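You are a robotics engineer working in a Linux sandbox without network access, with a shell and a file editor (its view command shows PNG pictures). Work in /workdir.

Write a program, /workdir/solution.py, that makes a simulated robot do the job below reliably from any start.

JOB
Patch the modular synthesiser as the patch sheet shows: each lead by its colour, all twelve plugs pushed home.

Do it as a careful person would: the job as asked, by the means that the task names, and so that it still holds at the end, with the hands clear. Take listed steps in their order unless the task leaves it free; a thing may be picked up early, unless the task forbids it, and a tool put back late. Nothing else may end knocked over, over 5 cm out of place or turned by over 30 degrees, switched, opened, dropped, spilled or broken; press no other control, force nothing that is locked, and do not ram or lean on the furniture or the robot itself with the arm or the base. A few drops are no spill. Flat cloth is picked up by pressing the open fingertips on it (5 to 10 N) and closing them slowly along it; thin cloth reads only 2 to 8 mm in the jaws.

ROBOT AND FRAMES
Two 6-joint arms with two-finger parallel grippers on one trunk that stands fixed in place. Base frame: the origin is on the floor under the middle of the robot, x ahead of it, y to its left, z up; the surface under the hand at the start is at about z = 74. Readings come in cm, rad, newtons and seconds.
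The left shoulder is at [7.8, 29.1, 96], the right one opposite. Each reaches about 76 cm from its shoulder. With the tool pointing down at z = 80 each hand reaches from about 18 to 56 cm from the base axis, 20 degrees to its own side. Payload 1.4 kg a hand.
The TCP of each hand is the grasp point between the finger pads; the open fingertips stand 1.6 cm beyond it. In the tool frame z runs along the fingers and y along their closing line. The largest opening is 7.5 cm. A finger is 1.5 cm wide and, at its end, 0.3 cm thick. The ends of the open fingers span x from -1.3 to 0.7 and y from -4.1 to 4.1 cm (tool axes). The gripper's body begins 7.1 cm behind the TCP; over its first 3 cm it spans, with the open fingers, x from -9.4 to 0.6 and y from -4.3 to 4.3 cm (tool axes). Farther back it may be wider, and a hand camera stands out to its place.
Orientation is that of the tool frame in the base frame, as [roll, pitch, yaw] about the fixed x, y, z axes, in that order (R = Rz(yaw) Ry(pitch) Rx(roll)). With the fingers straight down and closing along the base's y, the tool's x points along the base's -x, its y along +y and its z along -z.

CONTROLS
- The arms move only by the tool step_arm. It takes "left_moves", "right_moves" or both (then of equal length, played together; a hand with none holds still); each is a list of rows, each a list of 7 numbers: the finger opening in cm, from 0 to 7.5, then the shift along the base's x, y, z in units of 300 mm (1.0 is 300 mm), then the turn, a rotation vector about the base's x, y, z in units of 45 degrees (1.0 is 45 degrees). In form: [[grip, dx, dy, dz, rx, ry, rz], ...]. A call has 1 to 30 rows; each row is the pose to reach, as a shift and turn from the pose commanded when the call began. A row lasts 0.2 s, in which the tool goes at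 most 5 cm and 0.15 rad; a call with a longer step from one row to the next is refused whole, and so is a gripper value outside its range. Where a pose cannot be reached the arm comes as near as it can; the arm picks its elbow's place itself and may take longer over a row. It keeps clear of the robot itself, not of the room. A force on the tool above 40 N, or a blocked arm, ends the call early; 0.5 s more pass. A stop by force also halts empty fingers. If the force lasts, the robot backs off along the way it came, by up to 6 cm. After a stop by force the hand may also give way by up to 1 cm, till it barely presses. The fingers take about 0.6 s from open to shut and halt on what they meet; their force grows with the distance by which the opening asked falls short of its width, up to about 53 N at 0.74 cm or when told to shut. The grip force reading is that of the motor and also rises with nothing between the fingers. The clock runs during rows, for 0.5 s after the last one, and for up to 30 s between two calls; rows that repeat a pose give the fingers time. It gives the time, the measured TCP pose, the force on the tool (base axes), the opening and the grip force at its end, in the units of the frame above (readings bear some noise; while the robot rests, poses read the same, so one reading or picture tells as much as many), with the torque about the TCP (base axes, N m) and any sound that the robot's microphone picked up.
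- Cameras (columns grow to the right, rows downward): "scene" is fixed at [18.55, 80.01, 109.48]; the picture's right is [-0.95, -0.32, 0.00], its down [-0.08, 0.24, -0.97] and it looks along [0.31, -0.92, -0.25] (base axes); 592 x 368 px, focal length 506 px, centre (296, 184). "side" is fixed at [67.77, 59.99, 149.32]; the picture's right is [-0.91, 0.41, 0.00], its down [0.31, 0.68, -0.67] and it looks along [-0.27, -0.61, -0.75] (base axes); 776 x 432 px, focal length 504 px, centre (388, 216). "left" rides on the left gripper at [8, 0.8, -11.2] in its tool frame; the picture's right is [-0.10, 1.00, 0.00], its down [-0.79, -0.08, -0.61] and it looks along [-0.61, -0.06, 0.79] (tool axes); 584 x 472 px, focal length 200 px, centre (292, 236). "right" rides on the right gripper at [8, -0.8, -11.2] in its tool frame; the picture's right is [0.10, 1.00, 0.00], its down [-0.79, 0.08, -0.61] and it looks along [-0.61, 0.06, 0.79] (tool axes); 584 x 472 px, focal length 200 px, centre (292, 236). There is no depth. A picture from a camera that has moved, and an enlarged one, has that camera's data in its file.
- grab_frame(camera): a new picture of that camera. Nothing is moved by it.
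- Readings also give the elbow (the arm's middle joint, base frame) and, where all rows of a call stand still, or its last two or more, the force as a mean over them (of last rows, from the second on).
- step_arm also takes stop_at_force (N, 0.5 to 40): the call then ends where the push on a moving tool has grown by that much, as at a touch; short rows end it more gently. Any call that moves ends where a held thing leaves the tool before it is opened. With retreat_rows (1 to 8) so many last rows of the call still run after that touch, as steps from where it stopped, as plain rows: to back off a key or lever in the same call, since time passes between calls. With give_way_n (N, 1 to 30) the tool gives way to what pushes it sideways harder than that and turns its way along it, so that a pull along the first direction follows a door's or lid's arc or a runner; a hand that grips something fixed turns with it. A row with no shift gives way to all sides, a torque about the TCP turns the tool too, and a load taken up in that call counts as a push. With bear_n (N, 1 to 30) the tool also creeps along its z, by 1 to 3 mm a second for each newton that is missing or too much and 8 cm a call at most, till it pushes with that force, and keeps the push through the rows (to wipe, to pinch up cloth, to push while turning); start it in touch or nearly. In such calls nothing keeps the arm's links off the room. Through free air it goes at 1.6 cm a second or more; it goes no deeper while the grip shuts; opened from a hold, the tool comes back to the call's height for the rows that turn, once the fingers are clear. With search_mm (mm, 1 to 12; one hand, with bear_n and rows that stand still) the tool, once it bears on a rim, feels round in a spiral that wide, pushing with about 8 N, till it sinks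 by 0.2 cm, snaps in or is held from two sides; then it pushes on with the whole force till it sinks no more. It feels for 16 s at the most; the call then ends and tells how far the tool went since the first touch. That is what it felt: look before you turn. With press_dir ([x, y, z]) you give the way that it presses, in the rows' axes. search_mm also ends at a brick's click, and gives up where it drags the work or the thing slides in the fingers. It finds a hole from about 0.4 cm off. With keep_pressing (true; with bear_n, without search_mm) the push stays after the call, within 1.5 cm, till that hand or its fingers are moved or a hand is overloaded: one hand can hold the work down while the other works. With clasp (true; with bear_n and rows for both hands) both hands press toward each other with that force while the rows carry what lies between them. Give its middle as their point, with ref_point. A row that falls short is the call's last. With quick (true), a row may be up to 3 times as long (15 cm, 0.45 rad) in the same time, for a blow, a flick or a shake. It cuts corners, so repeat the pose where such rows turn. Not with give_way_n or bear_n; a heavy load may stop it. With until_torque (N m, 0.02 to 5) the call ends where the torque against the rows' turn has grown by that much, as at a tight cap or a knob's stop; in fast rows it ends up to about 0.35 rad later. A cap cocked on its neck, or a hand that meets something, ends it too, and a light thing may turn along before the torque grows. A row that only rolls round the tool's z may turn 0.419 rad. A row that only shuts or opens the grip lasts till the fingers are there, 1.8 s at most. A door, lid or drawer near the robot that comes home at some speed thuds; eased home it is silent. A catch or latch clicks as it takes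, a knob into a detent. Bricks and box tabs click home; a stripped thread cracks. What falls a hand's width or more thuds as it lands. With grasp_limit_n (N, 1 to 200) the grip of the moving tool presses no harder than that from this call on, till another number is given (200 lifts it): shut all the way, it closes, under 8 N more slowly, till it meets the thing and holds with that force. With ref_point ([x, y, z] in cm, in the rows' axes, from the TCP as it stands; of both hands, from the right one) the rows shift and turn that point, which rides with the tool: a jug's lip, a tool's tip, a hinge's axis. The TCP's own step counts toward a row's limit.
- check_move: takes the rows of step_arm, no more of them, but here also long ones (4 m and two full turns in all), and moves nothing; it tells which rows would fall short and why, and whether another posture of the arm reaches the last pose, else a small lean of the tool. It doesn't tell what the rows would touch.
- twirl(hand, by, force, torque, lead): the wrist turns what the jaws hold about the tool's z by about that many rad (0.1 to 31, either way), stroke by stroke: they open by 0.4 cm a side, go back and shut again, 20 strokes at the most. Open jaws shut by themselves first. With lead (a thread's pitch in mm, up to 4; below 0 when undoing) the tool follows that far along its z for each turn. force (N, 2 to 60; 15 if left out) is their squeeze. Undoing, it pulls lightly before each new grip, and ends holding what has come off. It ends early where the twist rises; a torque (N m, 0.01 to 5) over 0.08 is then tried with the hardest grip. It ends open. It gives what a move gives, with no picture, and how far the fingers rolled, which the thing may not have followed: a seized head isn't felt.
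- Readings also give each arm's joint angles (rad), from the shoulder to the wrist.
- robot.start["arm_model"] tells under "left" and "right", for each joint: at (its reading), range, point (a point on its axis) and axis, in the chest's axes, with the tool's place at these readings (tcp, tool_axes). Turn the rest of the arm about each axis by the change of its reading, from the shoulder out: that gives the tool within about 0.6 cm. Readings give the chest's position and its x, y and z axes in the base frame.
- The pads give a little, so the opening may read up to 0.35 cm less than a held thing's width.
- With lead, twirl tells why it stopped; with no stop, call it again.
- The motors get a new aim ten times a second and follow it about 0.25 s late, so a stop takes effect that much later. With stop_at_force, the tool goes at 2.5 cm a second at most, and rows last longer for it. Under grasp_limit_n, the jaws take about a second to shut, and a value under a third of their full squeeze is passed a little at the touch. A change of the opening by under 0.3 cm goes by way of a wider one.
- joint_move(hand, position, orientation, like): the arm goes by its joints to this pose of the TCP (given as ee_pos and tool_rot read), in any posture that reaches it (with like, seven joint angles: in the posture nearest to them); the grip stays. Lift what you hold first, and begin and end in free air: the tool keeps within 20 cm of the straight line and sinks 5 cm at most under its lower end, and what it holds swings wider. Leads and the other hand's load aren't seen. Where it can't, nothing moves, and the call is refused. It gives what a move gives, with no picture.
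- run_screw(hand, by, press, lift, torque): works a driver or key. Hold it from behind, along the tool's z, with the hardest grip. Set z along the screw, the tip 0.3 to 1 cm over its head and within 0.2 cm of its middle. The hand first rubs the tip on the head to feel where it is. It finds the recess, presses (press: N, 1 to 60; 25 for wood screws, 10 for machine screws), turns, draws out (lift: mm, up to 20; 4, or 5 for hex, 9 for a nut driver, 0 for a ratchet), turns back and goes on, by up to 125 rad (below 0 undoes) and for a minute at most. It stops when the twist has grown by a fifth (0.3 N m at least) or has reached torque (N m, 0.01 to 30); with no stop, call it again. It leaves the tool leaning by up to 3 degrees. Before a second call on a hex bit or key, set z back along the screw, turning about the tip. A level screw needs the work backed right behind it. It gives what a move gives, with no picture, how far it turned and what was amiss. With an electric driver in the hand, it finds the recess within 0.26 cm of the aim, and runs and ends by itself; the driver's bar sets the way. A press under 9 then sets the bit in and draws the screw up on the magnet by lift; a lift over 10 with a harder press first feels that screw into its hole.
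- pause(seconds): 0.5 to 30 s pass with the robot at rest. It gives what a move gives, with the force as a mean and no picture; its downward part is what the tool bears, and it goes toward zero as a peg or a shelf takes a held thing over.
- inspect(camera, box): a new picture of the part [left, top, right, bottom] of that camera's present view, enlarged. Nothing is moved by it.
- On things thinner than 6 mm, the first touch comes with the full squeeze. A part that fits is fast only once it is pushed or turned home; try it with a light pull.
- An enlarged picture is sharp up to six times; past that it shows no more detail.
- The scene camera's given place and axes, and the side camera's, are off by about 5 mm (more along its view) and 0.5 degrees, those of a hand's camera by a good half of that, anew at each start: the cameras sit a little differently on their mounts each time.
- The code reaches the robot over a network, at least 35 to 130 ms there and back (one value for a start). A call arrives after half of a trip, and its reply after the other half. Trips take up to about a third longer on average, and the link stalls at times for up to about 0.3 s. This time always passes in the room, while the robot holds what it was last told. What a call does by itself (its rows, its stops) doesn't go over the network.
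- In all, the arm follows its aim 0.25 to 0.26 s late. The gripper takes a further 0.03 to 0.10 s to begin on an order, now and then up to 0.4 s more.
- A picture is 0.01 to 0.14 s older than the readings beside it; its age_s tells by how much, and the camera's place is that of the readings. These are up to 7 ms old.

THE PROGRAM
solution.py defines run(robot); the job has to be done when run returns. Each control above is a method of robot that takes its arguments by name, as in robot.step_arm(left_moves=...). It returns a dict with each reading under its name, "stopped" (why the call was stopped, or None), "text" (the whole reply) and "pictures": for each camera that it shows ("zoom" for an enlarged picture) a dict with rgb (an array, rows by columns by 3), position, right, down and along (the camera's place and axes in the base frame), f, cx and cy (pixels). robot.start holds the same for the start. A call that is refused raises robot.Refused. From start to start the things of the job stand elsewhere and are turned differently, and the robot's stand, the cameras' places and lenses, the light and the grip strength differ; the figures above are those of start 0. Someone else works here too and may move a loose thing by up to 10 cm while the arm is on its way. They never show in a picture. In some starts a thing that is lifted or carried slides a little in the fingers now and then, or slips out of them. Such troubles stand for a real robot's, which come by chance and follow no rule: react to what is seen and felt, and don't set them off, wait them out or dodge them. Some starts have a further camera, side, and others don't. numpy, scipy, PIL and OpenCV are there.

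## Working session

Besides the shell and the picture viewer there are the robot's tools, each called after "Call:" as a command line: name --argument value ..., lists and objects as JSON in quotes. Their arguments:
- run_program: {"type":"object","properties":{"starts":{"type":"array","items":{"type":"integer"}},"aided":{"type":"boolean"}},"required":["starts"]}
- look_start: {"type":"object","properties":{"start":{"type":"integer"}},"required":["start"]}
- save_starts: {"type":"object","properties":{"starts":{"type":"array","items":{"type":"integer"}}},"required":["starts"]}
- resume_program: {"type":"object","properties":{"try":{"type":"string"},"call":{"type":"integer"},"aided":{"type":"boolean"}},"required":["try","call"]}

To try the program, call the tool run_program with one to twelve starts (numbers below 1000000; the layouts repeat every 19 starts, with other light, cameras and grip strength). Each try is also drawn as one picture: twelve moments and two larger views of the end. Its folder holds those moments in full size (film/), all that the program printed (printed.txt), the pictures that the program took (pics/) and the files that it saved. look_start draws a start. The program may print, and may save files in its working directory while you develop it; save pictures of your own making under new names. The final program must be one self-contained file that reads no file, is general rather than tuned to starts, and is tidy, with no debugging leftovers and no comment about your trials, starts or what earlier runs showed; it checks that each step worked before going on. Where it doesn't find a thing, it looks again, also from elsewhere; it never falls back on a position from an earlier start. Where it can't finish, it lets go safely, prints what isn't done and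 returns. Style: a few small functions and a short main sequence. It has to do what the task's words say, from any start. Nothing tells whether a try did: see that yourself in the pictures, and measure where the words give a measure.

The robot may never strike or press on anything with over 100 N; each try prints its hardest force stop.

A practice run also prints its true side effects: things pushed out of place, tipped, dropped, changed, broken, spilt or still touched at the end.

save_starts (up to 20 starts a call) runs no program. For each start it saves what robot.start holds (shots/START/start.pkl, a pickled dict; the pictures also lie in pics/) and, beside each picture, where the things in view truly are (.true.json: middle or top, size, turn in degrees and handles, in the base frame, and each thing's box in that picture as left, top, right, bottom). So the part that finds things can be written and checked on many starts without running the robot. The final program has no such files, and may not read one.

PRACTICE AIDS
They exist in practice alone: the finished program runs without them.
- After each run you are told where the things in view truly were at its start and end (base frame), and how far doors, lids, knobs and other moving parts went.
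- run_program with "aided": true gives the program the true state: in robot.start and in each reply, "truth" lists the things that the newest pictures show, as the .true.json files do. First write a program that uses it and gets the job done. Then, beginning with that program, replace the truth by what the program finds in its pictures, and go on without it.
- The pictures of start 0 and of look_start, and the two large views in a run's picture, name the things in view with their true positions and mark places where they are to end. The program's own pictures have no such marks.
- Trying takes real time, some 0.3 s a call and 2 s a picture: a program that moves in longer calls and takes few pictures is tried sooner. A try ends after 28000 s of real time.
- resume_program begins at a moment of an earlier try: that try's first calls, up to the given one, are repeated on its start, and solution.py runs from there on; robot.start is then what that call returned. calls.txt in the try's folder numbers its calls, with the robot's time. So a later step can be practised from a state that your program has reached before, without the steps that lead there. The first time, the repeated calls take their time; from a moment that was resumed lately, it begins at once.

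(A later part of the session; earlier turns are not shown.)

```bash
cd /workdir && cat src/d_plan.py
```

```text
# ---------------------------------------------------------------- planning

BODY, NECK = (-0.15, 1.1), (-2.8, 0.45)  # where the jaws can take a plug: its z, and their width on it
PLAY = 1.1  # how much wider the jaws open
OPEN = BODY[1] + PLAY
ARCH = 11.0  # how high a plugged lead stands over the panel
TIPS = 12


def gripper_spheres(hand, opening):
    """Spheres (x, y, z, radius) that outline the gripper in the tool frame; the first TIPS are on its fingertips.

    An open fingertip has a radius below zero, as it may rest on what a plug lies on.
    """
    spheres = [(x, side * (gap / 2 + 0.3), 1.6, radius) for gap, radius in ((min(opening - PLAY, BODY[1]), 0), (opening, -0.3))
               for x in (-0.45, 0.7) for side in (1, -1)]
    for z in (0.5, -0.6, -1.6, -2.6, -3.6, -4.8, -6):
        back = np.interp(z, (-4.8, -3.1, 1.6), (-9.5, -5, -0.45))
        thickness = np.interp(z, (-5.3, -1, 1.6), (2.1, 0.65, 0.3))
        spheres += [(x, side * (opening / 2 + thickness), z, 0)
                    for x in np.linspace(back, 0.7, 2 + int(-back / 2)) for side in (1, -1)]
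    spheres += [(*point, 0.2) for point in grid(np.linspace(-9.4, 0.6, 5), np.linspace(-4.3, 4.3, 4), [-7.1])]
    spheres += [(*point, 0.2) for point in grid([-9.4, -4.4, 0.6], [-4.3, 4.3], [-10])]
    spheres += [(-4.4, 0, -12, 3.3), (-4.4, 0, -17, 6)]
    side = 0.8 if hand == "left" else -0.8
    return np.float32(spheres + [(1.5, side, -11.2, 0.7), (4.5, side, -11.2, 0.7), (8, side, -11.2, 1.6)])


def room_distance(rig, points, stand=18.0, spare=None):
    """How far points are from the table, the synth and its plugs (but the one in `spare`), and the things around."""
    points = np.float32(points)
    boxes = [CASE, ((3.2, -20.5, -9), (5, 20.5, 1.6)), ((-14, -36, -9), (11, -27, -2.5))]
    boxes += [(JACKS[jack] - 0.65, JACKS[jack] + [0.65, 0.65, 4.0]) for jack in rig.seated if jack != spare]
    in_base = np.float32(rig.synth.outer(points.reshape(-1, 3))).reshape(points.shape)
    in_base[..., 1] = abs(in_base[..., 1])
    return np.min([points[..., 2] - TABLE, 0.94 * (stand - points[..., 0]) + 0.34 * (points[..., 2] - TABLE),
                   box_distance(in_base, (-20, -1, 76), (17.5, 45.5, 86)), box_distance(in_base, (-2, 23, 76), (14, 37, 125)),
                   *(box_distance(points, *box) for box in boxes)], 0)


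def clearances(arm, tools, opening=OPEN, **room):
    """How far each sphere of the gripper is from the room, at each pose."""
    spheres = gripper_spheres(arm.hand, opening)
    return room_distance(arm.rig, tools.outer(spheres[:, :3]), **room) - spheres[:, 3]


def brushing(arm, tools):
    """How deep the gripper is among the plugged leads' arches, at each pose."""
    spheres = gripper_spheres(arm.hand, OPEN)[::-3]
    points, depth = np.float32(tools.outer(spheres[:, :3])), np.zeros(tools.p.shape[:-1])
    for colour in set(arm.rig.seated.values()):
        ends = np.array([JACKS[jack] for jack, held in arm.rig.seated.items() if held == colour])
        if len(ends) == 2:
            inside = spheres[:, 3] - box_distance(points, ends.min(0) - [2, 2, 0], ends.max(0) + [2, 2, ARCH])
            depth += np.clip(inside, 0, 2).mean(-1)
    return depth


def plan_way(arm, goal, tether=None, stand=18.0):
    """Joint angles that lead to a tool pose, clear of the room; a tether (place, length) keeps the fingertips near."""
    start, end = arm.joints(), np.clip(arm.joints_for(goal), JOINT_LOW, JOINT_HIGH)
    offsets = np.vstack([grid([0, -5], [0], [0, 3, 7, 12, 18]), [-10, 0, 3]])
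    first, last = (np.clip(arm.joints_for(pose.shifted(offsets)), JOINT_LOW, JOINT_HIGH) for pose in (arm.pose(), goal))
    ways = np.array([[start, a, b, end] for a in first for b in last])
    along = np.concatenate([np.linspace(ways[:, k], ways[:, k + 1], count, axis=1) for k, count in enumerate((4, 12, 4))], 1)
    tools = arm.pose(along.reshape(-1, 6))
    tools = Pose(tools.p.reshape(len(ways), -1, 3), tools.R.reshape(len(ways), -1, 3, 3))
    costs = norm(np.diff(tools.p, axis=1)).sum(1) / 25 + 1.5 * brushing(arm, tools).sum(1)
    if tether:
        costs += 2 * np.maximum(norm(tools.p - tether[0]).max(1) - tether[1], 0)
    best = np.inf, None
    for k in np.argsort(costs):
        if costs[k] < best[0]:
            room = clearances(arm, tools[k], arm.opening, stand=stand).min(1)
            wanted = np.minimum(np.minimum(room[0] + 0.4 * norm(tools.p[k] - tools.p[k, 0]), 3.5),
                                room[-1] + 0.4 * norm(tools.p[k] - tools.p[k, -1]))
            best = min(best, (costs[k] + 3 * np.maximum(wanted - room, 0).max(), k))
    note('way', 'cost %.1f (%.1f)' % (best[0], costs[best[1]]), offsets[best[1] // len(offsets)], offsets[best[1] % len(offsets)])  # DEV
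    return ways[best[1], 1:]


def within_reach(arm, tool, shift):
    """The tool pose shifted by as much of `shift` as the arm can reach, but by a third of it at least."""
    tools = tool.shifted(np.outer(np.linspace(1, 1 / 3, 9), shift))
    return tools[np.argmax(np.minimum(joint_margin(arm.joints_for(tools)), -0.02))]


def tipped_to_reach(arm, tool):
    """Joint angles for a tool pose that is tipped forward as far as the arm needs to reach it."""
    side = heading(arm.joints_for(tool)[0] + np.pi / 2) @ arm.rig.synth.R
    q = arm.joints_for(tool.twisted(np.outer(np.arange(0, -1.8, -0.1), np.r_[side, 0, 0, 0])))
    return np.clip(q[np.argmax(np.minimum(q - JOINT_LOW, JOINT_HIGH - q)[:, :4].min(1).clip(max=0.15))], JOINT_LOW, JOINT_HIGH)


def plan_view(arm, targets, eye):
    """A tool pose from which the camera, about at `eye`, sees most of the targets past the gripper; and its merit."""
    rng, count = arm.rig.random, 5000
    q = rng.uniform(JOINT_LOW, JOINT_HIGH, (count, 6))
    toward = arm.rig.synth.outer(eye[None])[0] - SHOULDERS[arm.hand]
    q[:, :5] = q[:, :5] * [0, 0, 0, 0.65, 0.6] + [np.arctan2(toward[1], toward[0]), 0.5, 1.5, 0.5, 0]
    R = arm.rig.synth.R.T @ arm_chain(arm.hand, q)[2].R
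    eyes = eye + rng.normal(0, [3, 5, 3], (count, 3))
    tools = Pose(eyes - R @ arm.mount.p, R)
    q = arm.joints_for(tools)
    tools, q, eyes = (values[joint_margin(q) > 0.05] for values in (tools, q, eyes))
    if not len(q):
        return None, -np.inf
    blind = np.zeros(arm.lens.size[::-1], np.float32)
    outline = arm.lens.pixels(gripper_spheres(arm.hand, OPEN + 1)[:-5, :3], arm.mount)
    outline = np.vstack([outline, outline + [0, 400]])
    cv2.fillConvexPoly(blind, cv2.convexHull(np.int32(outline)), 1)

    def seen(points):
        pixels = arm.lens.pixels(points, arm.camera(tools))
        sight = points + np.array([0.05, 0.1, 0.2])[:, None, None, None] * (eyes[:, None] - points)
        unhidden = (box_distance(sight, *CASE) > 0).all(0)
        return (arm.lens.shows(pixels, 25) & (sample(blind, pixels) == 0) & unhidden).mean(1)

    merit = (10 * seen(targets) + 4 * np.minimum(seen(np.array(list(JACKS.values()))), 0.5)
             - norm(eyes - eye) / 8 - 0.4 * abs(q - arm.joints()).max(1))
    best = np.argsort(-merit)[:60]
    merit = merit[best] + np.minimum(clearances(arm, tools[best]).min(1) - 6, 0) - 5 * brushing(arm, tools[best])
    return tools[best[np.argmax(merit)]], merit.max()


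@dataclass
class Grip:
    """A way to take a plug: its pose in the shut jaws, the tool's pose, the way back, the jaws' width open and shut."""
    arm: Arm
    plug: Pose
    held: Pose
    tool: Pose
    back: np.ndarray
    opening: float
    width: float
    merit: float


def held_plug(angle, depth, part=BODY):
    """A plug in the tool frame, at `angle` from the fingers toward the camera, their tips `depth` past its axis."""
    pin = np.stack([np.sin(angle), 0 * angle, np.cos(angle)], -1)
    side = np.cross(Y, pin)
    sunk = np.sign(angle) * (depth - 0.575 * abs(np.cos(angle)))
    return Pose(FINGERTIP - part[0] * pin + sunk[..., None] * side, np.stack([side, Y + 0 * pin, pin], -1))


def jaw_opening(part, skew):
    """How far the jaws open for a part of a plug that lies askew between them."""
    return (part[1] + PLAY + np.sin(abs(skew))) / np.cos(skew)


def spun(plug, rolls):
    return plug @ Pose(np.zeros((len(rolls), 3)), turn(np.outer(rolls, Z)))


def stand_behind(plug):
    """Where the patch sheet's stand may begin."""
    return max(18.0, plug.p[0] + 2.5)


def best_grip(arm, plug, angles, skew, bonus, part=BODY, spare=None):
    """The best grip on a part of a plug, or None.

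    It is sought over the roll about the plug, the plug's angle in the jaws (in the range `angles`, each worth
    bonus(angle)), the jaws' skew to the plug, the fingertips' depth, and a shift aside that keeps a finger off a wall.
    """
    rng, room = arm.rig.random, dict(spare=spare, stand=stand_behind(plug))
    low, high = np.array([[-4, 4], angles, [-skew, skew], [0.1 if skew else 0.25, 0.75], [-0.25, 0.25]]).T
    level = unit(np.cross(Z, plug.R[:, 2]))

    def grips(options):
        roll, angle, skews, depth, aside = options.T
        held, swivel = held_plug(angle, depth, part), turn(np.outer(skews, X))
        middle = (part[0] - 1.4 * np.maximum(abs(skews[:, None]) - 0.5, 0)) * Z
        lying = spun(plug, roll).shifted(np.outer(aside, level)) @ Pose(middle - part[0] * swivel[..., 2], swivel)
        tools = lying @ held.inverse()
        return held, tools, unit(lying.R[..., 0] * np.sign(angle)[:, None] - tools.R[..., 2] + 0.5 * Z)

    def merits(options):
        _, tools, back = grips(options)
        _, angle, skews, depth, aside = options.T
        q, rise = arm.joints_for(tools), tools.shifted(2.5 * back)
        margin = np.minimum(joint_margin(q), joint_margin(arm.joints_for(rise)) + 0.05)
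        gaps = clearances(arm, tools, jaw_opening(part, np.median(abs(skews))), **room)
        fault = (np.maximum(-gaps.min(1), 0) + 5 * np.maximum(-margin, 0)
                 + np.maximum(1.5 - room_distance(arm.rig, plug.p + 4 * back, **room), 0))
        return (bonus(angle) + 4 * np.minimum(margin, 0.2) + 2 * np.minimum(gaps[:, TIPS:].min(1), 0.7)
                + 4 * np.minimum(depth, 0.6) + 0.5 * depth - 1.5 * abs(skews) - 1.5 * abs(aside) - 10 * fault
                - abs(tools.R[:, 2, 1]) - 2 * brushing(arm, tools) - 0.1 * abs(q - arm.joints()).max(1)), fault

    options = rng.uniform(low, high, (12000 if skew else 3000, 5))
    reach = joint_margin(joint_angles(arm.hand, arm.rig.synth @ grips(options)[1]))
    options = options[(reach > -0.06) & (bonus(options[:, 1]) > -9)][:500]
    if not len(options):
        return None
    for size in (0.2, 0.12, 0.07, 0.04, 0.02):
        best = options[np.argsort(-merits(options)[0])[:8]]
        nearby = best[rng.integers(len(best), size=130)] + size * rng.normal(0, [0.7, 0.8, 1, 1.2, 2], (130, 5))
        options = np.clip(np.vstack([best, nearby]), low, high)
    merit, fault = merits(options)
    k = np.argmax(merit)
    held, tool, back = (value[k] for value in grips(options))
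    grip = Grip(arm, plug, held, tool, back, jaw_opening(part, options[k, 2]), part[1], merit[k])
    grip.text = ('NECK ' if part is NECK else '') + '%s phi%d tilt%d skew%d e%.2f aside%.2f gap%.2f fault%.2f m%.1f' % (arm.hand[0], np.degrees(options[k, 1]), np.degrees(np.arcsin(tool.R[2, 1])), np.degrees(options[k, 2]), options[k, 3], options[k, 4], clearances(arm, tool[None], grip.opening, **room)[0, TIPS:].min(), fault[k], merit[k])  # DEV
    return grip if fault[k] < (0.45 if skew else 0.05) else None


def best_seat(arm, held, jack):
    """The best of a held plug's poses when it is home in a jack, and its merit."""
    plugs = spun(home_pose(jack), np.radians(np.arange(0, 360, 6)))
    tools = plugs @ held.inverse()
    ahead = unit(tools.R[..., 2] * [1, 1, 0])
    plugs, tools, ahead = (values[ahead[:, 0] > 0] for values in (plugs, tools, ahead))
    margin = np.min([joint_margin(arm.joints_for(tools.shifted(by))) for by in (0 * Z, 6 * Z, -4 * ahead)]
                    + [joint_margin(arm.pushing_aim(tools, 18)) + 0.1], 0)
    gap = clearances(arm, tools, spare=jack)[:, TIPS:].min(1)
    merit = 4 * np.minimum(margin, 0.2) + 2 * np.minimum(gap - 0.9, 0) - 2 * brushing(arm, tools) + 0.8 * ahead[:, 0]
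    merit[(margin < 0.01) | (gap < 0.1)] = -10
    return plugs[np.argmax(merit)], merit.max()


def inserting_grips(arm, plugs, jack, spare=None):
    """For each plug, the best grip with which the arm can both take it and push it into the jack, or None."""
    angles = np.radians([25, 40, 50, 57, 63, 68])
    worth = np.array([best_seat(arm, held_plug(angle, 0.55), jack)[1] for angle in angles])
    worth = np.where(worth > -10, worth - 3 * (angles - np.radians(48)) ** 2, -200)
    return [best_grip(arm, plug, angles[[0, -1]], 0, lambda angle: np.interp(angle, angles, worth), spare=spare)
            for plug in plugs]


def carrying_grips(arm, plug):
    """The best grips on a plug's body and on its neck, each if there is one."""
    grips = (best_grip(arm, plug, (-2.6, 2.6), 0.9, lambda angle: -20.0 * (abs(angle) < 0.4)),
             best_grip(arm, plug, (-1.6, 2.4), 0.5, lambda angle: -20.0 * (abs(angle) < 0.4) - 0.8, NECK))
    return [grip for grip in grips if grip]


def places_for(rig, colour):
    """Poses in which a plug of a lead may be laid down, and the merit of each.

    A loose lead is to lie along the synth's front. One with a plug in is drawn out straight from that jack.
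    """
    length, jacks = LEADS[colour][1], LEADS[colour][2:]
    if rig.jacks_of(colour):
        reach, yaw = grid(length - np.array([7.5, 9, 11]), np.radians(np.arange(90, 271, 5))).T
        pins = heading(yaw)
        places = JACKS[rig.jacks_of(colour)[0]] + reach[:, None] * pins
        merit = 0.3 * (reach - length + 7.5) - 3 * np.maximum(-18 - places[:, 0], 0) - 20 * (abs(places[:, 0] + 6.3) < 2)
    else:
        x, y, yaw = grid([-16, -15, -14], np.arange(-23, 24, 2), np.radians([-100, -90, -80, 80, 90, 100])).T
        pins, places = heading(yaw), np.stack([x, y, 0 * x], 1)
        tails = places - (length + 8) * pins
        middle = np.mean([JACKS[jack] for jack in jacks], 0) - (places + tails) / 2
        merit = -0.1 * abs(middle[:, 1]) - 0.6 * abs(tails[:, 0] + 14.5) - np.maximum(abs(tails[:, 1]) - 23, 0)
    places[:, 2] = ground_under(places) + PLUG_RADIUS
    merit -= np.maximum(abs(places[:, 1]) - 23, 0)
    return Pose(places, np.stack([Z + 0 * pins, np.cross(pins, Z), pins], -1)), merit


def best_place(grip, colour):
    """Where to lay a held plug, clear of other leads, so that it can be taken again for inserting; or None."""
    arm, (plugs, merit) = grip.arm, places_for(grip.arm.rig, colour)
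    laid = plugs @ Pose(0 * Z, turn(np.pi * Z * (grip.held.R[0, 2] < 0)))

    def ease(arm, tools):
        margin, gap = joint_margin(arm.joints_for(tools)), clearances(arm, tools)[:, TIPS:].min(1)
        return 4 * np.minimum(margin, 0.2) - 40 * (margin < -0.1) + np.minimum(20 * margin, 0) + 6 * np.minimum(gap - 0.5, 0) - 2 * brushing(arm, tools)

    merit += ease(arm, laid @ grip.held.inverse()) + np.minimum(norm(plugs.p[:, None] - arm.rig.clutter).min(1, initial=9), 2.2)
    merit += np.max([ease(other, plugs @ held_plug(np.radians(58), 0.5).inverse()) - (other is not arm) for other in arm.rig.arms], 0)
    note('place', plugs.p[np.argmax(merit)], plugs.R[np.argmax(merit), :, 2], '%.1f' % merit.max())  # DEV
    return laid[np.argmax(merit)] if merit.max() > -15 else None
```

```bash
cd /workdir && cat src/e_find.py
```

```text
# ---------------------------------------------------------------- finding things

PARKED = np.array([0.6, -0.4, 1.2, 1.0, 0, 0])


def find_synth(rig):
    """Find the synth with a fixed camera, or check that it still stands where it was found."""
    if rig.busy:
        park(rig.busy)
    for camera in (name for name in ("scene", "side") if name in rig.robot.start["pictures"]):
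        view = Picture.of(rig.robot.grab_frame(camera=camera)["pictures"][camera])
        for rough in chain([rig.synth] if rig.synth else [], likely_synth_poses(view)):
            seen = replace(view, pose=rough.inverse() @ view.pose)
            picture = rig.photograph(camera, seen, 0 * Z, 15)
            found = locate_camera(picture, placement_doubt(picture))
            if found:
                seen.pose = seen.pose.twisted(found[0])
                seen.white = grey_tint(seen)
                synth = view.pose @ seen.pose.inverse()
                synth = flat_pose(*synth.p[:2], np.arctan2(synth.R[1, 0], synth.R[0, 0]))
                if not rig.synth or norm(synth.outer(20 * Y[None]) - rig.synth.outer(20 * Y[None]))[0] + norm(synth.p - rig.synth.p) > 1:
                    rig.synth = synth
                    note('SYNTH', synth.p, np.degrees(rotvec(synth.R)[2]))  # DEV
                rig.fixed = camera, seen
                return True
    return False


def go(arm, goal, **limits):
    """Bring an arm's tool to a pose in free air, after parking the other arm."""
    rig = arm.rig
    if rig.busy not in (None, arm):
        park(rig.busy)
    rig.busy = arm
    arm.follow(plan_way(arm, goal, **limits), hold=2)


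def park(arm):
    q = PARKED * [1 if arm.hand == "left" else -1, 1, 1, 1, 1, 1]
    arm.follow(plan_way(arm, arm.pose(q)) if arm is arm.rig.busy else [q])
    arm.rig.busy = None


def survey(rig, targets, eye, arms):
    """Look at the targets from about `eye` with one of the arms; gives that arm and its picture."""
    for attempt in range(4):
        if attempt == 2:
            find_synth(rig)
        views = [(arm, *plan_view(arm, targets, eye)) for arm in arms]
        arm, tool, merit = max(views, key=lambda view: view[2] + 2 * (view[0] is rig.busy))
        note('survey', arm.hand, eye, ['%.1f' % v[2] for v in views], arm.camera(tool).p if tool else None)  # DEV
        if tool:
            arm.opening = OPEN
            go(arm, tool)
            picture, located = arm.look()
            if located:
                return arm, picture
        eye = eye * [0.8, 0.7, 1]
    raise Trouble("the hand's camera doesn't show the panel")


def fit_from_side(rig, colour, plug, covariance):
    """A plug's pose, improved by the fixed camera if that shows its front end."""
    camera, view = rig.fixed
    if view.shows(view.pixels(plug.p[None]), 10)[0]:
        fit = fit_plug(rig.photograph(camera, view, plug.p, 3), colour, plug, covariance)
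        if fit.shows(6):
            return fit.plug
    return plug


def locate_plug(arm, colour, rough, seen_before=False):
    """The pose of a loose plug that the hand's camera shows near a rough pose, or None."""
    picture, doubt = arm.zoom(rough.p, 4), np.sqrt(0.02 + arm.camera_doubt()[5, 5])
    for guesses in (guess_plugs(picture, colour)[:2], [rough]):
        fits = [fit_loose_plug(picture, colour, guess, doubt, rough if seen_before else None) for guess in guesses]
        if any(fit.shows(17) for fit in fits):
            return min((fit.plug for fit in fits if fit.shows(17)), key=lambda plug: norm(plug.p - rough.p))
    return None


def note_clutter(rig, picture, colour):
    """Remember where the other leads lie on the table."""
    others = sum(colour_mask(picture, other, strict=True) for other in LEADS if other != colour)
    rays = picture.rays(np.argwhere(others > 0.5)[:, ::-1] + 0.5)
    points = picture.pose.p + rays * (TABLE - picture.pose.p[2]) / np.minimum(rays[:, 2:], -1e-3)
    rig.clutter = np.unique(np.round(points[in_work_area(points)]), axis=0)


def find_loose_plugs(rig, colour):
    """Look before the synth and behind it, from ever other places, for the loose plugs of a lead."""
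    plugged = rig.jacks_of(colour)
    for attempt in range(6):
        behind = attempt % 2 and (attempt > 1 or not plugged)
        targets = grid([10.5, 14, 18] if behind else np.arange(-23, 2, 3), np.arange(-24, 25, 4), [TABLE + 1])
        targets[box_distance(targets, *CASE) < 0, 2] = 1
        for jack in plugged:
            targets = targets[norm(targets - JACKS[jack]) < LEADS[colour][1] + 4]
        eye = np.array([2 if behind else -16, targets[:, 1].mean(), 26]) + rig.random.normal(0, [2, 5, 1]) * min(rig.failures + attempt // 2, 2)
        arm, picture = survey(rig, targets, eye, rig.arms)
        if not behind:
            note_clutter(rig, picture, colour)
        guesses = [guess for guess in guess_plugs(picture, colour) if not any(
            norm(np.cross(JACKS[jack] + 1.5 * Z - guess.p, unit(guess.p - picture.pose.p))) < 1.6 for jack in plugged)]
        plugs = []
        for guess in guesses[:4]:
            plug = len(plugs) + len(plugged) < 2 and locate_plug(arm, colour, guess)
            if plug and all(norm(plug.p - place) > 2 for place in [p.p for p in plugs] + [JACKS[jack] + Z for jack in plugged]):
                plugs.append(plug)
                report(rig, colour, 'found', plug)  # DEV
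        if plugs:
            return plugs
    raise Trouble(f"no loose {colour} plug is in view")


def height_in_jack(picture, jack, colour):
    """How far a picture shows the plug in a jack to stand above home, or None."""
    fit = fit_plug(picture, colour, home_pose(jack).shifted(0.2 * Z), np.diag([0.03, 0.03, 0.03, 0.08, 0.08, 0.35]) ** 2)
    return fit.plug.p[2] - FACE if fit.shows(12) else None


def plug_heights(rig):
    """How far each plugged plug stands above home; None for one that no view shows in its jack."""
    heights = dict.fromkeys(rig.seated)
    for attempt in range(6):
        doubtful = [jack for jack, height in heights.items() if height is None or (attempt < 3 and height > LOOSE)]
        if not doubtful:
            break
        targets = np.array([JACKS[jack] + Z for jack in doubtful])
        first = targets[rig.random.integers(len(targets))]
        eye = np.array([-20, (first if attempt else targets.mean(0))[1], 17]) + rig.random.normal(0, [2, 4, 2]) * min(attempt, 2)
        arm, _ = survey(rig, targets, eye, rig.arms)
        while doubtful:
            middle = np.array([-1.5, JACKS[doubtful[0]][1], 1])
            picture = arm.zoom(middle, 6.5)
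            for jack in [jack for jack in doubtful if abs(JACKS[jack][1] - middle[1]) < 5.5]:
                doubtful.remove(jack)
                seen = [h for h in (heights[jack], height_in_jack(picture, jack, rig.seated[jack])) if h is not None]
                heights[jack] = min(seen, default=None)
        note('heights', {j: h and round(float(h), 2) for j, h in heights.items()})  # DEV
    return heights
```

```bash
cd /workdir && cat src/f_work.py; cat src/dev.py; cat dev/x.py; cat dev/b.sh
```

```text
# ---------------------------------------------------------------- handling plugs

def choose_grip(rig, colour, plugs):
    """The best grip on one of the plugs, and the jack it goes to; no jack if it must first be laid down elsewhere."""
    def worth(grip, jack=None):
        moved = norm(grip.plug.p - JACKS[jack]) - min(norm(plug.p - JACKS[jack]) for plug in plugs) if jack else 15
        crossed = jack and grip.plug.R[1, 2] * (JACKS[jack][1] - np.mean([JACKS[other][1] for other in jacks])) < 0
        return (grip.merit + 1.2 * (grip.arm is rig.busy) - 0.12 * moved - 1.5 * bool(crossed)
                + rig.random.normal(0, 0.6 * rig.failures))

    jacks = [jack for jack in LEADS[colour][2:] if jack not in rig.seated]
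    if len(jacks) == 2 and any(plug.p[0] > 2 for plug in plugs):
        jacks = []  # a lead behind the jacks is first brought to the front
    choices = [(worth(grip, jack), grip, jack) for arm in rig.arms for jack in jacks
               for grip in inserting_grips(arm, plugs, jack) if grip]
    if max((merit for merit, _, _ in choices), default=0) < 3 or rig.failures > 1:
        choices += [(worth(grip), grip, None) for arm in rig.arms for plug in plugs for grip in carrying_grips(arm, plug)]
    for merit, grip, jack in sorted(choices, key=lambda c: -c[0])[:3]: note('  choice %.1f' % merit, grip.text, jack, grip.plug.p)  # DEV
    if not choices:
        raise Trouble(f"the {colour} plug can't be gripped where it lies")
    return max(choices, key=lambda choice: choice[0])[1:]


def approach(grip):
    """Stop short of a plug with the jaws open, and look."""
    arm = grip.arm
    if not arm.looks:
        survey(arm.rig, np.array(list(JACKS.values())), np.array([-14, grip.plug.p[1] / 2, 24]), [arm])
    arm.opening = grip.opening
    go(arm, within_reach(arm, grip.tool, 5 * grip.back), stand=stand_behind(grip.plug))
    arm.look()


def take(grip, plug):
    """Close the jaws on a plug, whose pose may differ a little from the grip's."""
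    arm = grip.arm
    tool = aligned(grip.plug, plug) @ grip.plug.inverse() @ grip.tool
    arm.settle(tool.shifted(1.5 * grip.back), 0.3, 2)
    arm.settle(tool, 0.2, 2)
    width = arm.set_opening(0)
    note('width', width)  # DEV
    watch(arm.rig, plug.p, 7, 'took')  # DEV
    arm.grip = grip
    if abs(width - grip.width) > 0.27:
        release(arm, 4 * grip.back)
        raise Trouble("the jaws didn't close on the plug alone")


def release(arm, away):
    arm.set_opening(OPEN)
    arm.grip = None
    arm.move(within_reach(arm, arm.pose(), away))


def pick_up(rig, colour):
    """Find a loose plug of a lead and lift it; gives the grip and the jack, as choose_grip does."""
    plugs = find_loose_plugs(rig, colour)
    for leeway in (1, 1.7, 2.4):
        grip, jack = choose_grip(rig, colour, plugs)
        approach(grip)
        plug = locate_plug(grip.arm, colour, grip.plug, seen_before=True)
        if not plug:
            break
        report(rig, colour, 'close', plug)  # DEV
        if norm(plug.p - grip.plug.p) < 1.2 * leeway and norm(plug.R[:, 2] - grip.plug.R[:, 2]) < 0.17 * leeway:
            take(grip, plug)
            grip.arm.move(within_reach(grip.arm, grip.arm.pose(), 4 * grip.back))
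            return grip, jack
        plugs = [plug]
    raise Trouble(f"the {colour} plug isn't where it was seen")


def trail(arm, length, goal, pin):
    """Lift a whole lead clear of the synth, set its end down, and draw it out along `pin` toward the tool pose `goal`."""
    here, top = arm.pose(), length + 15
    rise = np.array([min(here.p[0], 12), here.p[1], top]) - here.p
    way = [here.shifted(share * rise) for share in (0.25, 0.5, 1)]
    way += [goal.shifted(height * Z - share * (length + 3) * pin)
            for share, height in ((1, top - goal.p[2]), (1, length + 2), (0.45, 0.8 * length), (0.1, 0.35 * length))]
    way = [tipped_to_reach(arm, tool) for tool in way]
    arm.follow(way[:4], speed=3)
    watch(arm.rig, arm.pose().p - 15 * Z, 25, 'hang')  # DEV
    arm.follow(way[4:], speed=2.5)
    watch(arm.rig, goal.p - 10 * pin, 25, 'trail')  # DEV


def tether(rig, colour):
    """For a lead with one plug in: the place and the length within which its other plug must stay."""
    return next(((JACKS[jack] + 3 * Z, LEADS[colour][1] - 2) for jack in rig.jacks_of(colour)), None)


def lay_down(grip, colour):
    """Lay the held plug where it can be taken again for inserting."""
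    arm, limit, place = grip.arm, tether(grip.arm.rig, colour), best_place(grip, colour)
    if not place:
        raise Trouble(f"there is no place to lay the {colour} plug")
    tool = place @ grip.held.inverse()
    if not limit:
        trail(arm, LEADS[colour][1], tool, place.R[:, 2])
    go(arm, within_reach(arm, tool, 2.5 * Z), tether=limit)
    arm.settle(tool.shifted(0.1 * Z), 0.2, 2)
    release(arm, 5 * Z)
    watch(arm.rig, place.p, 20, 'laid')  # DEV


def hover_over(grip, colour, jack):
    """Carry the held plug over a jack and see how it sits in the jaws; gives its pose when home."""
    arm, rig = grip.arm, grip.arm.rig
    home = best_seat(arm, grip.held, jack)[0]
    for height in (4, 8, 6):
        tool = home @ grip.held.inverse()
        go(arm, tool.shifted(max(4.5, height - arm.camera(tool).p[2]) * Z), tether=tether(rig, colour))
        if arm.look()[1]:
            break
    else:
        raise Trouble(f"{jack} isn't in view")
    plug = arm.pose() @ grip.held
    covariance = held_spread(arm.pose(), plug)
    fit = fit_plug(arm.zoom(plug.p, 2.8), colour, plug, covariance, BESIDE_JAWS)
    if fit.shows(6):
        grip.held, covariance = arm.pose().inverse() @ fit.plug, 2 * fit.covariance + spread(0.01, 0.05)
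    report(rig, colour, 'in hand' if fit.shows(6) else 'NOT SEEN in hand', fit.plug)  # DEV
    arm.move(aligned(fit.plug, home).shifted(2.5 * Z) @ grip.held.inverse())
    plug = fit_from_side(rig, colour, arm.pose() @ grip.held, covariance)
    report(rig, colour, 'from side', plug)  # DEV
    grip.held = arm.pose().inverse() @ plug
    note('held phi %.0f' % np.degrees(np.arctan2(grip.held.R[0, 2], grip.held.R[2, 2])), grip.held.inner(FINGERTIP[None])[0])  # DEV
    if abs(arm.width() - grip.width) > 0.3:
        raise Trouble(f"the {colour} plug has slipped in the jaws")
    return leaned(grip, aligned(plug, home), jack)


def leaned(grip, home, jack):
    """A held plug's pose in a jack, leaned about its tip as far as is needed to keep the hand off the table."""
    angles, tip = np.linspace(-0.28, 0.28, 15), Pose(TIP, np.eye(3))
    leans = Pose(0 * Z, turn(np.outer(angles, grip.held.R[1])))
    homes = home @ tip @ leans @ tip.inverse()
    gaps = clearances(grip.arm, homes @ grip.held.inverse(), spare=jack)[:, TIPS:].min(1)
    best = np.argmax(np.minimum(gaps, 0.5) - abs(angles))
    note('lean %.0f gap %.2f (%.2f)' % (np.degrees(angles[best]), gaps[best], gaps[7]))  # DEV
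    if gaps[best] < -0.1:
        raise Trouble("the plug has turned in the jaws")
    return homes[best]


def pin_offset(arm, home):
    """Where the held plug's tip is, from its place when the plug is at `home`."""
    return ((arm.pose() @ arm.grip.held).outer(TIP[None]) - home.outer(TIP[None]))[0]


def enter(arm, home):
    """Rub the held plug's pin in a zigzag over the jack in which it is to be at `home`; tells whether it went in."""
    tool, bias = home @ arm.grip.held.inverse(), np.zeros(3)
    ahead = unit(tool.R[:, 2] * [1, 1, 0])
    zigzag = (np.outer(np.linspace(-0.45, 0.63, 19), ahead)
              + np.outer(0.8 * np.sin(np.arange(19) * np.pi / 3), np.cross(Z, ahead)))
    way = np.vstack([zigzag[0] + 1.55 * Z, zigzag[0] + 1.35 * Z, zigzag + 1.3 * Z])
    push = np.outer(np.minimum(np.arange(len(way)) / 2, 1), arm.pushing_aim(tool, 3) - arm.joints_for(tool))
    F = np.stack([ahead, np.cross(Z, ahead), Z])  # DEV
    for k in range(3):
        if k:
            arm.move(tool.shifted(bias + zigzag[0] + 2.5 * Z))
        arm.settle(tool.shifted(bias + zigzag[0] + 1.8 * Z), 0.2, 2)
        arm.play(arm.leading(arm.joints_for(tool.shifted(bias + way))) + push)
        rubbed = pin_offset(arm, home)
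        arm.steer([arm.pushing_aim(replace(tool, p=arm.pose().p - 0.2 * Z), 9)], 1.5, 1)
        note('  CYCLE', k, F @ rubbed, F @ pin_offset(arm, home))  # DEV
        if pin_offset(arm, home)[2] < 0.72:
            return True
        bias += 0.6 * (0.45 * ahead - rubbed) * [1, 1, 0]
    return False


def push_home(arm, tool, force):
    """Push the held plug down its jack; tells whether it snapped in."""
    snaps = arm.rig.snaps
    tool = replace(tool, p=np.r_[arm.pose().p[:2], tool.p[2] + 0.25])
    arm.steer([arm.pushing_aim(tool, force)], speed=3, hold=2)
    note('  pushed', arm.pose().p - tool.p + 0.25 * Z, arm.rig.state[arm.hand + '_ft_force'], arm.rig.snaps - snaps)  # DEV
    arm.steer([arm.pushing_aim(replace(tool, p=arm.pose().p), 1)])
    return arm.rig.snaps > snaps


def leave_plug(arm):
    release(arm, -6 * unit(arm.pose().R[:, 2] * [1, 1, 0.7]))


def insert(grip, colour, jack):
    """Put the held plug into a jack and let go of it."""
    arm, rig = grip.arm, grip.arm.rig
    snaps = rig.snaps
    for _ in range(2):
        home = hover_over(grip, colour, jack)
        tool = home @ grip.held.inverse()
        if enter(arm, home):
            rig.seated[jack] = colour
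            push_home(arm, tool, 20)
            leave_plug(arm)
            watch(rig, JACKS[jack] + [-4, 0, 2], 14, 'left')  # DEV
            report(rig, colour, 'SEATED ' + jack, home)  # DEV
            if rig.snaps == snaps:
                press_again(rig, jack, 0.5)
            return
        arm.move(tool.shifted(4 * Z))
    raise Trouble(f"the {colour} plug doesn't enter {jack}")


def press_again(rig, jack, height):
    """Take hold of a plug that stands `height` above home in its jack, and push it home."""
    plug = home_pose(jack).shifted(height * Z)
    grips = [grip for arm in rig.arms for grip in inserting_grips(arm, [plug], jack, spare=jack) if grip]
    if not grips:
        raise Trouble(f"the plug in {jack} can't be reached")
    grip = max(grips, key=lambda grip: grip.merit + 1.2 * (grip.arm is rig.busy))
    note('AGAIN', jack, grip.text)  # DEV
    approach(grip)
    take(grip, plug)
    grip.arm.grip = None
    push_home(grip.arm, grip.arm.pose().shifted(-height * Z), 28)
    leave_plug(grip.arm)


# ---------------------------------------------------------------- the job

def plug_in(rig, colour):
    """Plug in one more end of a lead, or lay it where that can be done."""
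    grip, jack = pick_up(rig, colour)
    if jack:
        insert(grip, colour, jack)
    else:
        lay_down(grip, colour)


def let_go(rig, colour):
    """After trouble: lay down what is held and open the jaws; after more, see that the synth is where it was."""
    arm = rig.busy
    if arm and arm.grip and arm.width() > 0.2:
        with suppress(Trouble, rig.robot.Refused):
            lay_down(arm.grip, colour)
    if arm and arm.opening < OPEN:
        with suppress(Trouble, rig.robot.Refused):
            release(arm, 3 * Z - 3 * arm.pose().R[:, 2])
    if rig.failures == 2:
        with suppress(Trouble, rig.robot.Refused):
            find_synth(rig)


def attempt(step, rig, colour, *arguments):
    try:
        step(rig, *arguments)
        rig.failures = 0
    except (Trouble, rig.robot.Refused) as trouble:
        print(f"{colour}: {trouble}")
        watch(rig, np.array([-6, 0, 0]), 25, 'trouble')  # DEV
        rig.failures += 1
        let_go(rig, colour)


def patch(rig):
    for colour in LEADS:
        for _ in range(7):
            if len(rig.jacks_of(colour)) < 2 and rig.failures < 4:
                note('=====', colour, len(rig.jacks_of(colour)))  # DEV
                attempt(plug_in, rig, colour, colour)
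        rig.failures = 0


def check(rig):
    """Look at every plug, and press on those that stand high; gives the jacks that were not in order."""
    faulty = [jack for _, _, *jacks in LEADS.values() for jack in jacks if jack not in rig.seated]
    for jack, height in plug_heights(rig).items():
        if height is None:
            del rig.seated[jack]
        elif height > LOOSE:
            attempt(press_again, rig, rig.seated[jack], jack, height)
        else:
            continue
        faulty.append(jack)
    return faulty


def run(robot):
    rig = Rig(robot)
    RIG.append(rig)  # DEV
    for arm in rig.arms:
        park(arm)
    if not any(find_synth(rig) for _ in range(3)):
        return print("Nothing is patched: the synthesiser isn't in view.")
    faulty = list(JACKS)
    for _ in range(ROUNDS):
        patch(rig)
        with suppress(Trouble, robot.Refused):
            faulty = check(rig)
        if not faulty:
            break
    if rig.busy:
        park(rig.busy)
    print("Not sure to be home: " + ", ".join(faulty) if faulty else "All twelve plugs are home.")

import pickle, time as _time
np.set_printoptions(precision=2, suppress=True, linewidth=190)
LOG = [0]; RIG = []; TRUTH = {}; WATCH = True; LIMIT = 2000; T0 = _time.time()
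def note(*a):
    with open('notes.txt', 'a') as f: _print('%6.1f' % (RIG[0].state['clock'] if RIG else 0), *a, file=f)
_print = print
def print(*a):
    note('PRINT', *a); _print('%.0f' % (RIG[0].state['clock'] if RIG else 0), *a, flush=True)
def dump(d):
    with open('log.pkl', 'ab') as f: pickle.dump(d, f)
def tapped(reply):
    TRUTH['now'] = reply.get('truth') or []
    if 'heard' in reply: note('HEARD in picture', reply['heard'])
    return reply
def keep(cam, picture):
    if not RIG: return
    rig = RIG[0]; n = LOG[0]; LOG[0] += 1
    d = dict(kind='pic', n=n, cam=cam, tag=TRUTH.pop('tag', ''), rgb=cv2.imencode('.png', picture.rgb)[1], p=picture.pose.p, R=picture.pose.R, f=picture.f, centre=picture.centre, white=picture.white, truth=TRUTH.get('now'), clock=rig.state['clock'], seated=dict(rig.seated))
    for arm in rig.arms:
        if arm.hand == cam or (arm is rig.busy and cam not in HANDS):
            if rig.synth: d.update(hand=arm.hand, tool=(arm.pose().p, arm.pose().R), read=(arm.reading().p, arm.reading().R), opening=arm.opening, errors=arm.errors.copy(), doubt=arm.doubt.copy())
    if rig.synth: d.update(synth=(rig.synth.p, rig.synth.R))
    dump(d); note('pic', n, cam, d['tag'], 'real %d' % (_time.time() - T0))
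def relog(picture, tag):
    if RIG: dump(dict(kind='re', n=LOG[0] - 1, tag=tag, p=picture.pose.p, R=picture.pose.R, white=picture.white))
    if tag == 'UNLOCATED': note(tag)
def fitlog(picture, colour, guess, prior, fit):
    plug = fit.plug
    if RIG: dump(dict(kind='fit', n=LOG[0] - 1, f=picture.f, colour=colour, guess=(guess.p, guess.R), prior=prior, plug=(plug.p, plug.R), cov=fit.covariance, ok=fit.fitting > .4))
    note('  fit' if prior is not None else '  best', colour, '%.1f %.1f' % (fit.fitting[:6].sum(), fit.fitting.sum()), plug.p, plug.R[:, 2])
def watch(rig, at, radius, tag=''):
    if not WATCH or not rig.fixed: return
    TRUTH['tag'] = tag
    cam, v = rig.fixed
    if 'side' in rig.robot.start['pictures'] and radius > 5:
        cam = 'side'; v = Picture.of(rig.robot.start['pictures'][cam]); v.pose = rig.synth.inverse() @ v.pose
    rig.photograph(cam, v, np.array(at, float), radius)
def report(rig, colour, tag, plug):
    T = [(rig.synth.inner(np.array([t['centre']]))[0], t.get('tilt')) for t in TRUTH.get('now') or [] if t['name'] == colour + ' plug']
    t = min(T, key=lambda t: norm(t[0] - plug.p), default=None)
    note(tag, colour, plug.p, plug.R[:, 2], *(('| err', plug.p - t[0], 'tilt %.0f/%s' % (np.degrees(np.arccos(min(1, abs(plug.R[2, 2])))), t[1])) if t else ()))
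def played(arm, n):
    s = arm.rig.state
    if s['clock'] > LIMIT: raise SystemExit
    if s['stopped']: note('STOP', s['stopped'][:150])
    if 'heard' in s: note('HEARD', s['heard'])
    off = (arm.aim - arm.joints()) / SLACK
    if abs(off).max() > 2.5: note('  lag', off.round(1), s[arm.hand + '_ft_force'])
    dump(dict(kind='move', clock=s['clock'], hand=arm.hand, n=n, aim=arm.aim, q=arm.joints(), F=s[arm.hand + '_ft_force'], width=arm.width(), text=s['text'][:300] if s['stopped'] else ''))
LIMIT = 1300
#!/bin/bash
# build an experiment: library + dev helpers + experiment
cd /workdir; cat src/[a-y]_*.py src/dev.py "$@" > solution.py; python3 -m py_compile solution.py
```

View /workdir/start0/pics/000_side.png

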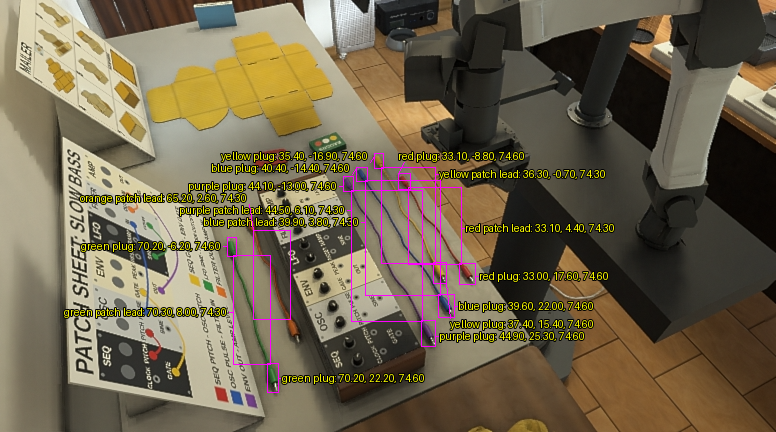

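```bash
cd /workdir && cat dev/mock.py; cat dev/e9.py; cat dev/e10.py; cat dev/q.sh; cat dev/takes.py; cat dev/ed.py
```

```text
# smoke test: perfect arms, vision replaced by a toy world.  mock.py [extra.py] layouts...
exec(open('/workdir/dev/t10.py').read().split("if __name__")[0])
import copy,traceback,os
os.chdir('/workdir')
for a in sys.argv[1:]:
    if a.endswith('.py'): exec(compile(open(a).read(),a,'exec'))
def dump(d): pass
def keep(*a): pass
def note(*a):
    if '-v' in sys.argv and not any(k in str(a[0]) for k in ('short','settle','fit','best','way','panel','starts','rest')): _print('%6.1f'%RIG[0].state['clock'],*a)
WATCH=False
class Mock:
    class Refused(Exception): pass
    def __init__(s,i):
        s.i=i; s.start=start(i); s.st={k:v for k,v in s.start.items() if k!='pictures'}; s.st['text']=''; s.st['stopped']=None
        s.P={h:Pose(np.array(s.st[h+'_ee_pos']),Rotation.from_euler('xyz',s.st[h+'_tool_rot']).as_matrix()) for h in HANDS}; s.low=9
    def grab_frame(s,camera): return dict(pictures={camera:s.start['pictures'][camera]})
    def inspect(s,camera,box):
        p=dict(s.start['pictures'][camera]); l,t,r,b=box; W=p['rgb'].shape[1]; k=W/(r-l)
        assert 0<=l<r<=W and 0<=t<b<=p['rgb'].shape[0],box
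        p.update(rgb=cv2.resize(p['rgb'][t:b,l:r],None,fx=k,fy=k,interpolation=cv2.INTER_CUBIC),f=p['f']*k,cx=(p['cx']-l)*k,cy=(p['cy']-t)*k)
        return dict(pictures=dict(zoom=p))
    def step_arm(s,left_moves=None,right_moves=None,**o):
        h,M=('left',left_moves) if left_moves else ('right',right_moves); M=np.array(M); assert len(M)<=30
        P0=s.P[h]; last=P0; rig=RIG[0]; stack=[f.name for f in traceback.extract_stack()]; worst=0,None
        for m in M:
            P=P0.twisted(np.r_[m[4:]*np.pi/4,m[1:4]*30]); t=last.twist_to(P); last=P
            if norm(t[:3])>.15 or norm(t[3:])>5: _print('ROW TOO LONG',t,stack[-5:]); raise s.Refused('row')
            if rig.synth and rig.busy and not {'enter','push_home','leave_plug'}&set(stack):
                T=rig.synth.inverse()@P
                c=clearances(rig.busy,T[None],rig.busy.opening,stand=24,spare=None)[0,TIPS:].min()
                if c<worst[0] and not any(norm(T.p-JACKS[j])<8 for j in rig.seated): worst=c,T.p
        if worst[0]<-.5: _print('   COLLISION %.2f'%worst[0],worst[1],stack[-6:-3])
        s.P[h]=P; s.st=dict(s.st); s.st['clock']+=.7+.2*len(M); s.st.pop('heard',0)
        q0=joint_angles(h,Pose(np.array(s.st[h+'_ee_pos']),Rotation.from_euler('xyz',s.st[h+'_tool_rot']).as_matrix()))
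        q=joint_angles(h,P); q=q-np.clip(q-q0,-SLACK,SLACK); P=arm_chain(h,q)[2]
        if stack[-3] in('enter','push_home') or stack[-4] in('enter','push_home') and stack[-3]=='steer': P=RIG[0].busy.reading().shifted(-.7*Z*(stack[-4]!='push_home'))
        s.st[h+'_ee_pos']=P.p; s.st[h+'_tool_rot']=Rotation.from_matrix(P.R).as_euler('xyz'); s.st[h+'_gripper_width']=max(M[-1,0],WIDTH[0])
        if 'push_home' in stack: s.st['heard']='snap'
        return s.st
def look(self):
    self.looks+=1; return Picture(self.lens.rgb,self.camera(),self.lens.f,self.lens.centre),True
Arm.look=look
W={}; WIDTH=[1.06]
_take=take
def take(grip,plug): WIDTH[0]=grip.width; _take(grip,plug)
def guess_plugs(picture,colour):
    rig=RIG[0]
    if not W:
        W.update(plugs(rig.robot.i,rig))
        for c,x in (('red',-21),('yellow',-18),('blue',-15),('purple',-10)):
            h=LEADS[c][1]/2+2.2; W.setdefault(c,[pointing(np.array([x,-3+k*h,-4.4]),k*Y) for k in (1,-1)])
    js=rig.jacks_of(colour)
    if js and len(W[colour])==2:
        J=JACKS[js[0]]; far=max(W[colour],key=lambda p:norm(p.p-LAST[0])); d=unit((far.p-J)*[1,1,0]); p=J+d*min(LEADS[colour][1]-7,norm(far.p-J)); p[0]=min(p[0],-7.5); p[2]=-3.7; W[colour]=[pointing(p,d-.4*Z)]
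    return [p for p in W[colour] if picture.shows(picture.pixels(p.p[None]))[0] and (box_distance(p.p+np.linspace(0,.5,30)[:,None]*(picture.pose.p-p.p),*CASE)>0).all()]
LAST=[0]
def locate_plug(arm,colour,rough,seen_before=False):
    if seen_before: LAST[0]=rough.p
    return rough
def fit_plug(picture,colour,guess,prior,visible=None): return Fit(guess,prior/4,np.ones(34))
_bp=best_place
def best_place(grip,c):
    r=_bp(grip,c)
    if r: W[c]=[r]+([] if RIG[0].jacks_of(c) else [pointing(r.p-(LEADS[c][1]+4.4)*r.R[:,2],-r.R[:,2])])
    return r
for i in [int(a) for a in sys.argv[1:] if a.isdigit()]:
    RIG.clear(); W.clear(); t=time.time(); _print('#### layout',i)
    try: run(Mock(i))
    except SystemExit: pass
    _print('cpu %.0f'%(time.time()-t),'clock %.0f'%RIG[0].state['clock'])
LIMIT = 340
VAR = dict(A=dict(reach=0, sway=0, count=1, tries=5, jitter=.15), B=dict(reach=.45, sway=0, count=8, tries=4, jitter=.12),
           C=dict(sway=.45, tries=3), D=dict(sway=.8, tries=3))
def run(robot):
    rig = Rig(robot); RIG.append(rig)
    h = int(abs(robot.start['left_ee_pos'][0]) * 100 + abs(robot.start['right_ee_pos'][1]) * 100)
    rng = np.random.default_rng(h)
    for arm in rig.arms: park(arm)
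    find_synth(rig)
    colour = ('red', 'purple', 'blue')[h % 3]
    for _ in range(3):
        if not rig.jacks_of(colour): attempt(plug_in, rig, colour, colour)
    grip = None
    for _ in range(5):
        try:
            grip, jack = pick_up(rig, colour)
            if jack: break
            lay_down(grip, colour)
        except Trouble as t:
            print(t); rig.failures += 1; let_go(rig, colour)
    arm = grip.arm
    for trial in range(99):
        if trial % 3 == 0: home = hover_over(grip, colour, jack)
        tool = home @ grip.held.inverse(); ahead = unit(tool.R[:, 2] * [1, 1, 0])
        art = rng.normal(0, .18) * ahead + rng.normal(0, .08) * np.cross(Z, ahead)
        v = 'ABCD'[(trial + h) % 4]; t0 = rig.state['clock']
        dump(dict(kind='trial', v=v, art=art, colour=colour, jack=jack, clock=t0))
        ok = enter(arm, home.shifted(art), **VAR[v])
        note('TRIAL', v, ok, art, '%.1f' % (rig.state['clock'] - t0), pin_offset(arm, home))
        dump(dict(kind='done', ok=ok, clock=rig.state['clock']))
        if rig.state['clock'] > LIMIT - 35 and ok:
            push_home(arm, tool, 20); note('FINAL', pin_offset(arm, home)); leave_plug(arm); return
        here = replace(tool, p=arm.pose().p)
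        arm.steer([arm.pushing_aim(here.shifted(2 * Z), -1)], 2, 1)
        if pin_offset(arm, home)[2] < 1.5:
            note('STUCK', pin_offset(arm, home))
            for f in (-4, -9, -16):
                if pin_offset(arm, home)[2] < 1.5: arm.steer([arm.pushing_aim(here.shifted(1 * Z), f)], 2, 1)
            arm.steer([arm.joints_for(tool.shifted(3 * Z))], 3, 1)
            home = hover_over(grip, colour, jack)
        arm.move(tool.shifted(2.6 * Z + rng.normal(0, .3, 3) * [1, 1, 0]))
def run(robot):
    rig = Rig(robot); RIG.append(rig)
    arm = rig.arms[1]
    def go_(qs, tag):
        t0 = rig.state['clock']
        arm.steer(np.array(qs), 4, 1)
        s = rig.state
        extra = [l for l in s['text'].split('\n') if not l.startswith(('left_', 'right_', 'chest', 'clock'))]
        _print(tag, 'dt %.1f' % (s['clock'] - t0), 'q', arm.joints(), 'aim', arm.aim, 'J', np.delete(s['right_joint angles'], 2), s['stopped'], extra, [k for k in s if not k.startswith(('left_', 'right_', 'chest'))])
        arm.aim = arm.joints() if abs(arm.aim - arm.joints()).max() > .1 else arm.aim
    go_([[-.5, .6, .8, 1.14, .74, -1.44]], 'a')
    go_([[-.5, .6, .4, 1.51, .45, -.85], [-.5, .3, 1.1, 1.35, .07, .5]], 'b')
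    go_([[-.5, .6, .6, 1.7, .45, -.85], [-.5, .3, 1.1, 1.35, .07, .5]], 'c')
    go_([[-.5, .6, .26, 1.3, .45, -.85], [-.5, .3, 1.1, 1.35, .07, .5]], 'd')
    go_([[-.5, .6, .8, 1.56, .45, -.85]], 'e')
    go_([[-.5, .6, .3, 1.0, .45, -.85]], 'f')
#!/bin/bash
# q.sh RUN [from to] : short notes
V="-e starts -e panel -e pic.[0-9] -e .fit. -e best -e settle -e survey -e rest -e HEARD -e DIRECT -e SYNTH $V" W=${W:-120} bash dev/p.sh "$@" | awk '/ choice /{if (c++) next} !/ choice /{c=0} {print}' | sed -e 's/  */ /g' -e 's/\[ /[/g' -e 's/ \]/]/g' -e 's/the arm was blocked.*/blocked/' -e 's/stopped in row//'
#!/usr/bin/env python3
# takes.py RUNPREFIX : one line per take (all=1 for easy ones as well)
import sys,glob,re
def sq(s): return re.sub(r'\[ ','[',re.sub(r' \]',']',re.sub(' +',' ',s))).strip()
for d in sorted(glob.glob(f'/workdir/runs/{sys.argv[1]}*')):
    L=open(d+'/notes.txt').read().split('\n'); ch=None; loc='';pic=None
    for i,l in enumerate(L):
        t=l[:7].strip(); b=l[7:]
        if b.startswith('  choice') and not L[i-1][7:].startswith('  choice'): ch=sq(b)[7:]; loc=''; st=[]
        if b.startswith('AGAIN'): ch=sq(b); loc=''; st=[]
        if b.startswith('UNLOC'): loc+='U'
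        if b.startswith('panel'): loc+='p'
        if b.startswith('close'): cl=sq(b).split('] ')[0][6:]+']'
        if b.startswith('settle') and ch: st.append(sq(b)[9:].split('] ')[0]+']')
        if b.startswith('STOP') and ch: st.append('STOP')
        if ch and (b.startswith('width') or b.startswith('PRINT')):
            m=re.search(r'pic (\d+)',L[i+1] if b.startswith('width') else L[i+1])
            rear=float(re.search(r'\[(\S+)',ch).group(1))>2 if '[' in ch else 0
            ok=b.startswith('width') and abs(float(b.split()[1])-(.45 if 'NECK' in ch else 1.1))<.27
            if rear or not ok or len(sys.argv)>2: print(d[-2:],t,'#'+(m.group(1) if m else ''),re.sub(r'^\S+ | None|fault0.00 | m-?\d\.\d','',ch),loc,' '.join(st[-2:]),'=>',sq(b)[-28:])
            ch=None
def edit(path, *pairs):
    path='/workdir/src/'+path if '/' not in path else path
    s=open(path).read()
    for a,b in pairs:
        if isinstance(a,tuple):
            i=s.index(a[0]); j=s.index(a[1],i+1) if a[1] else len(s); s=s[:i]+b+s[j:]
        else:
            assert a in s,(path,a); s=s.replace(a,b)
    open(path,'w').write(s)
```

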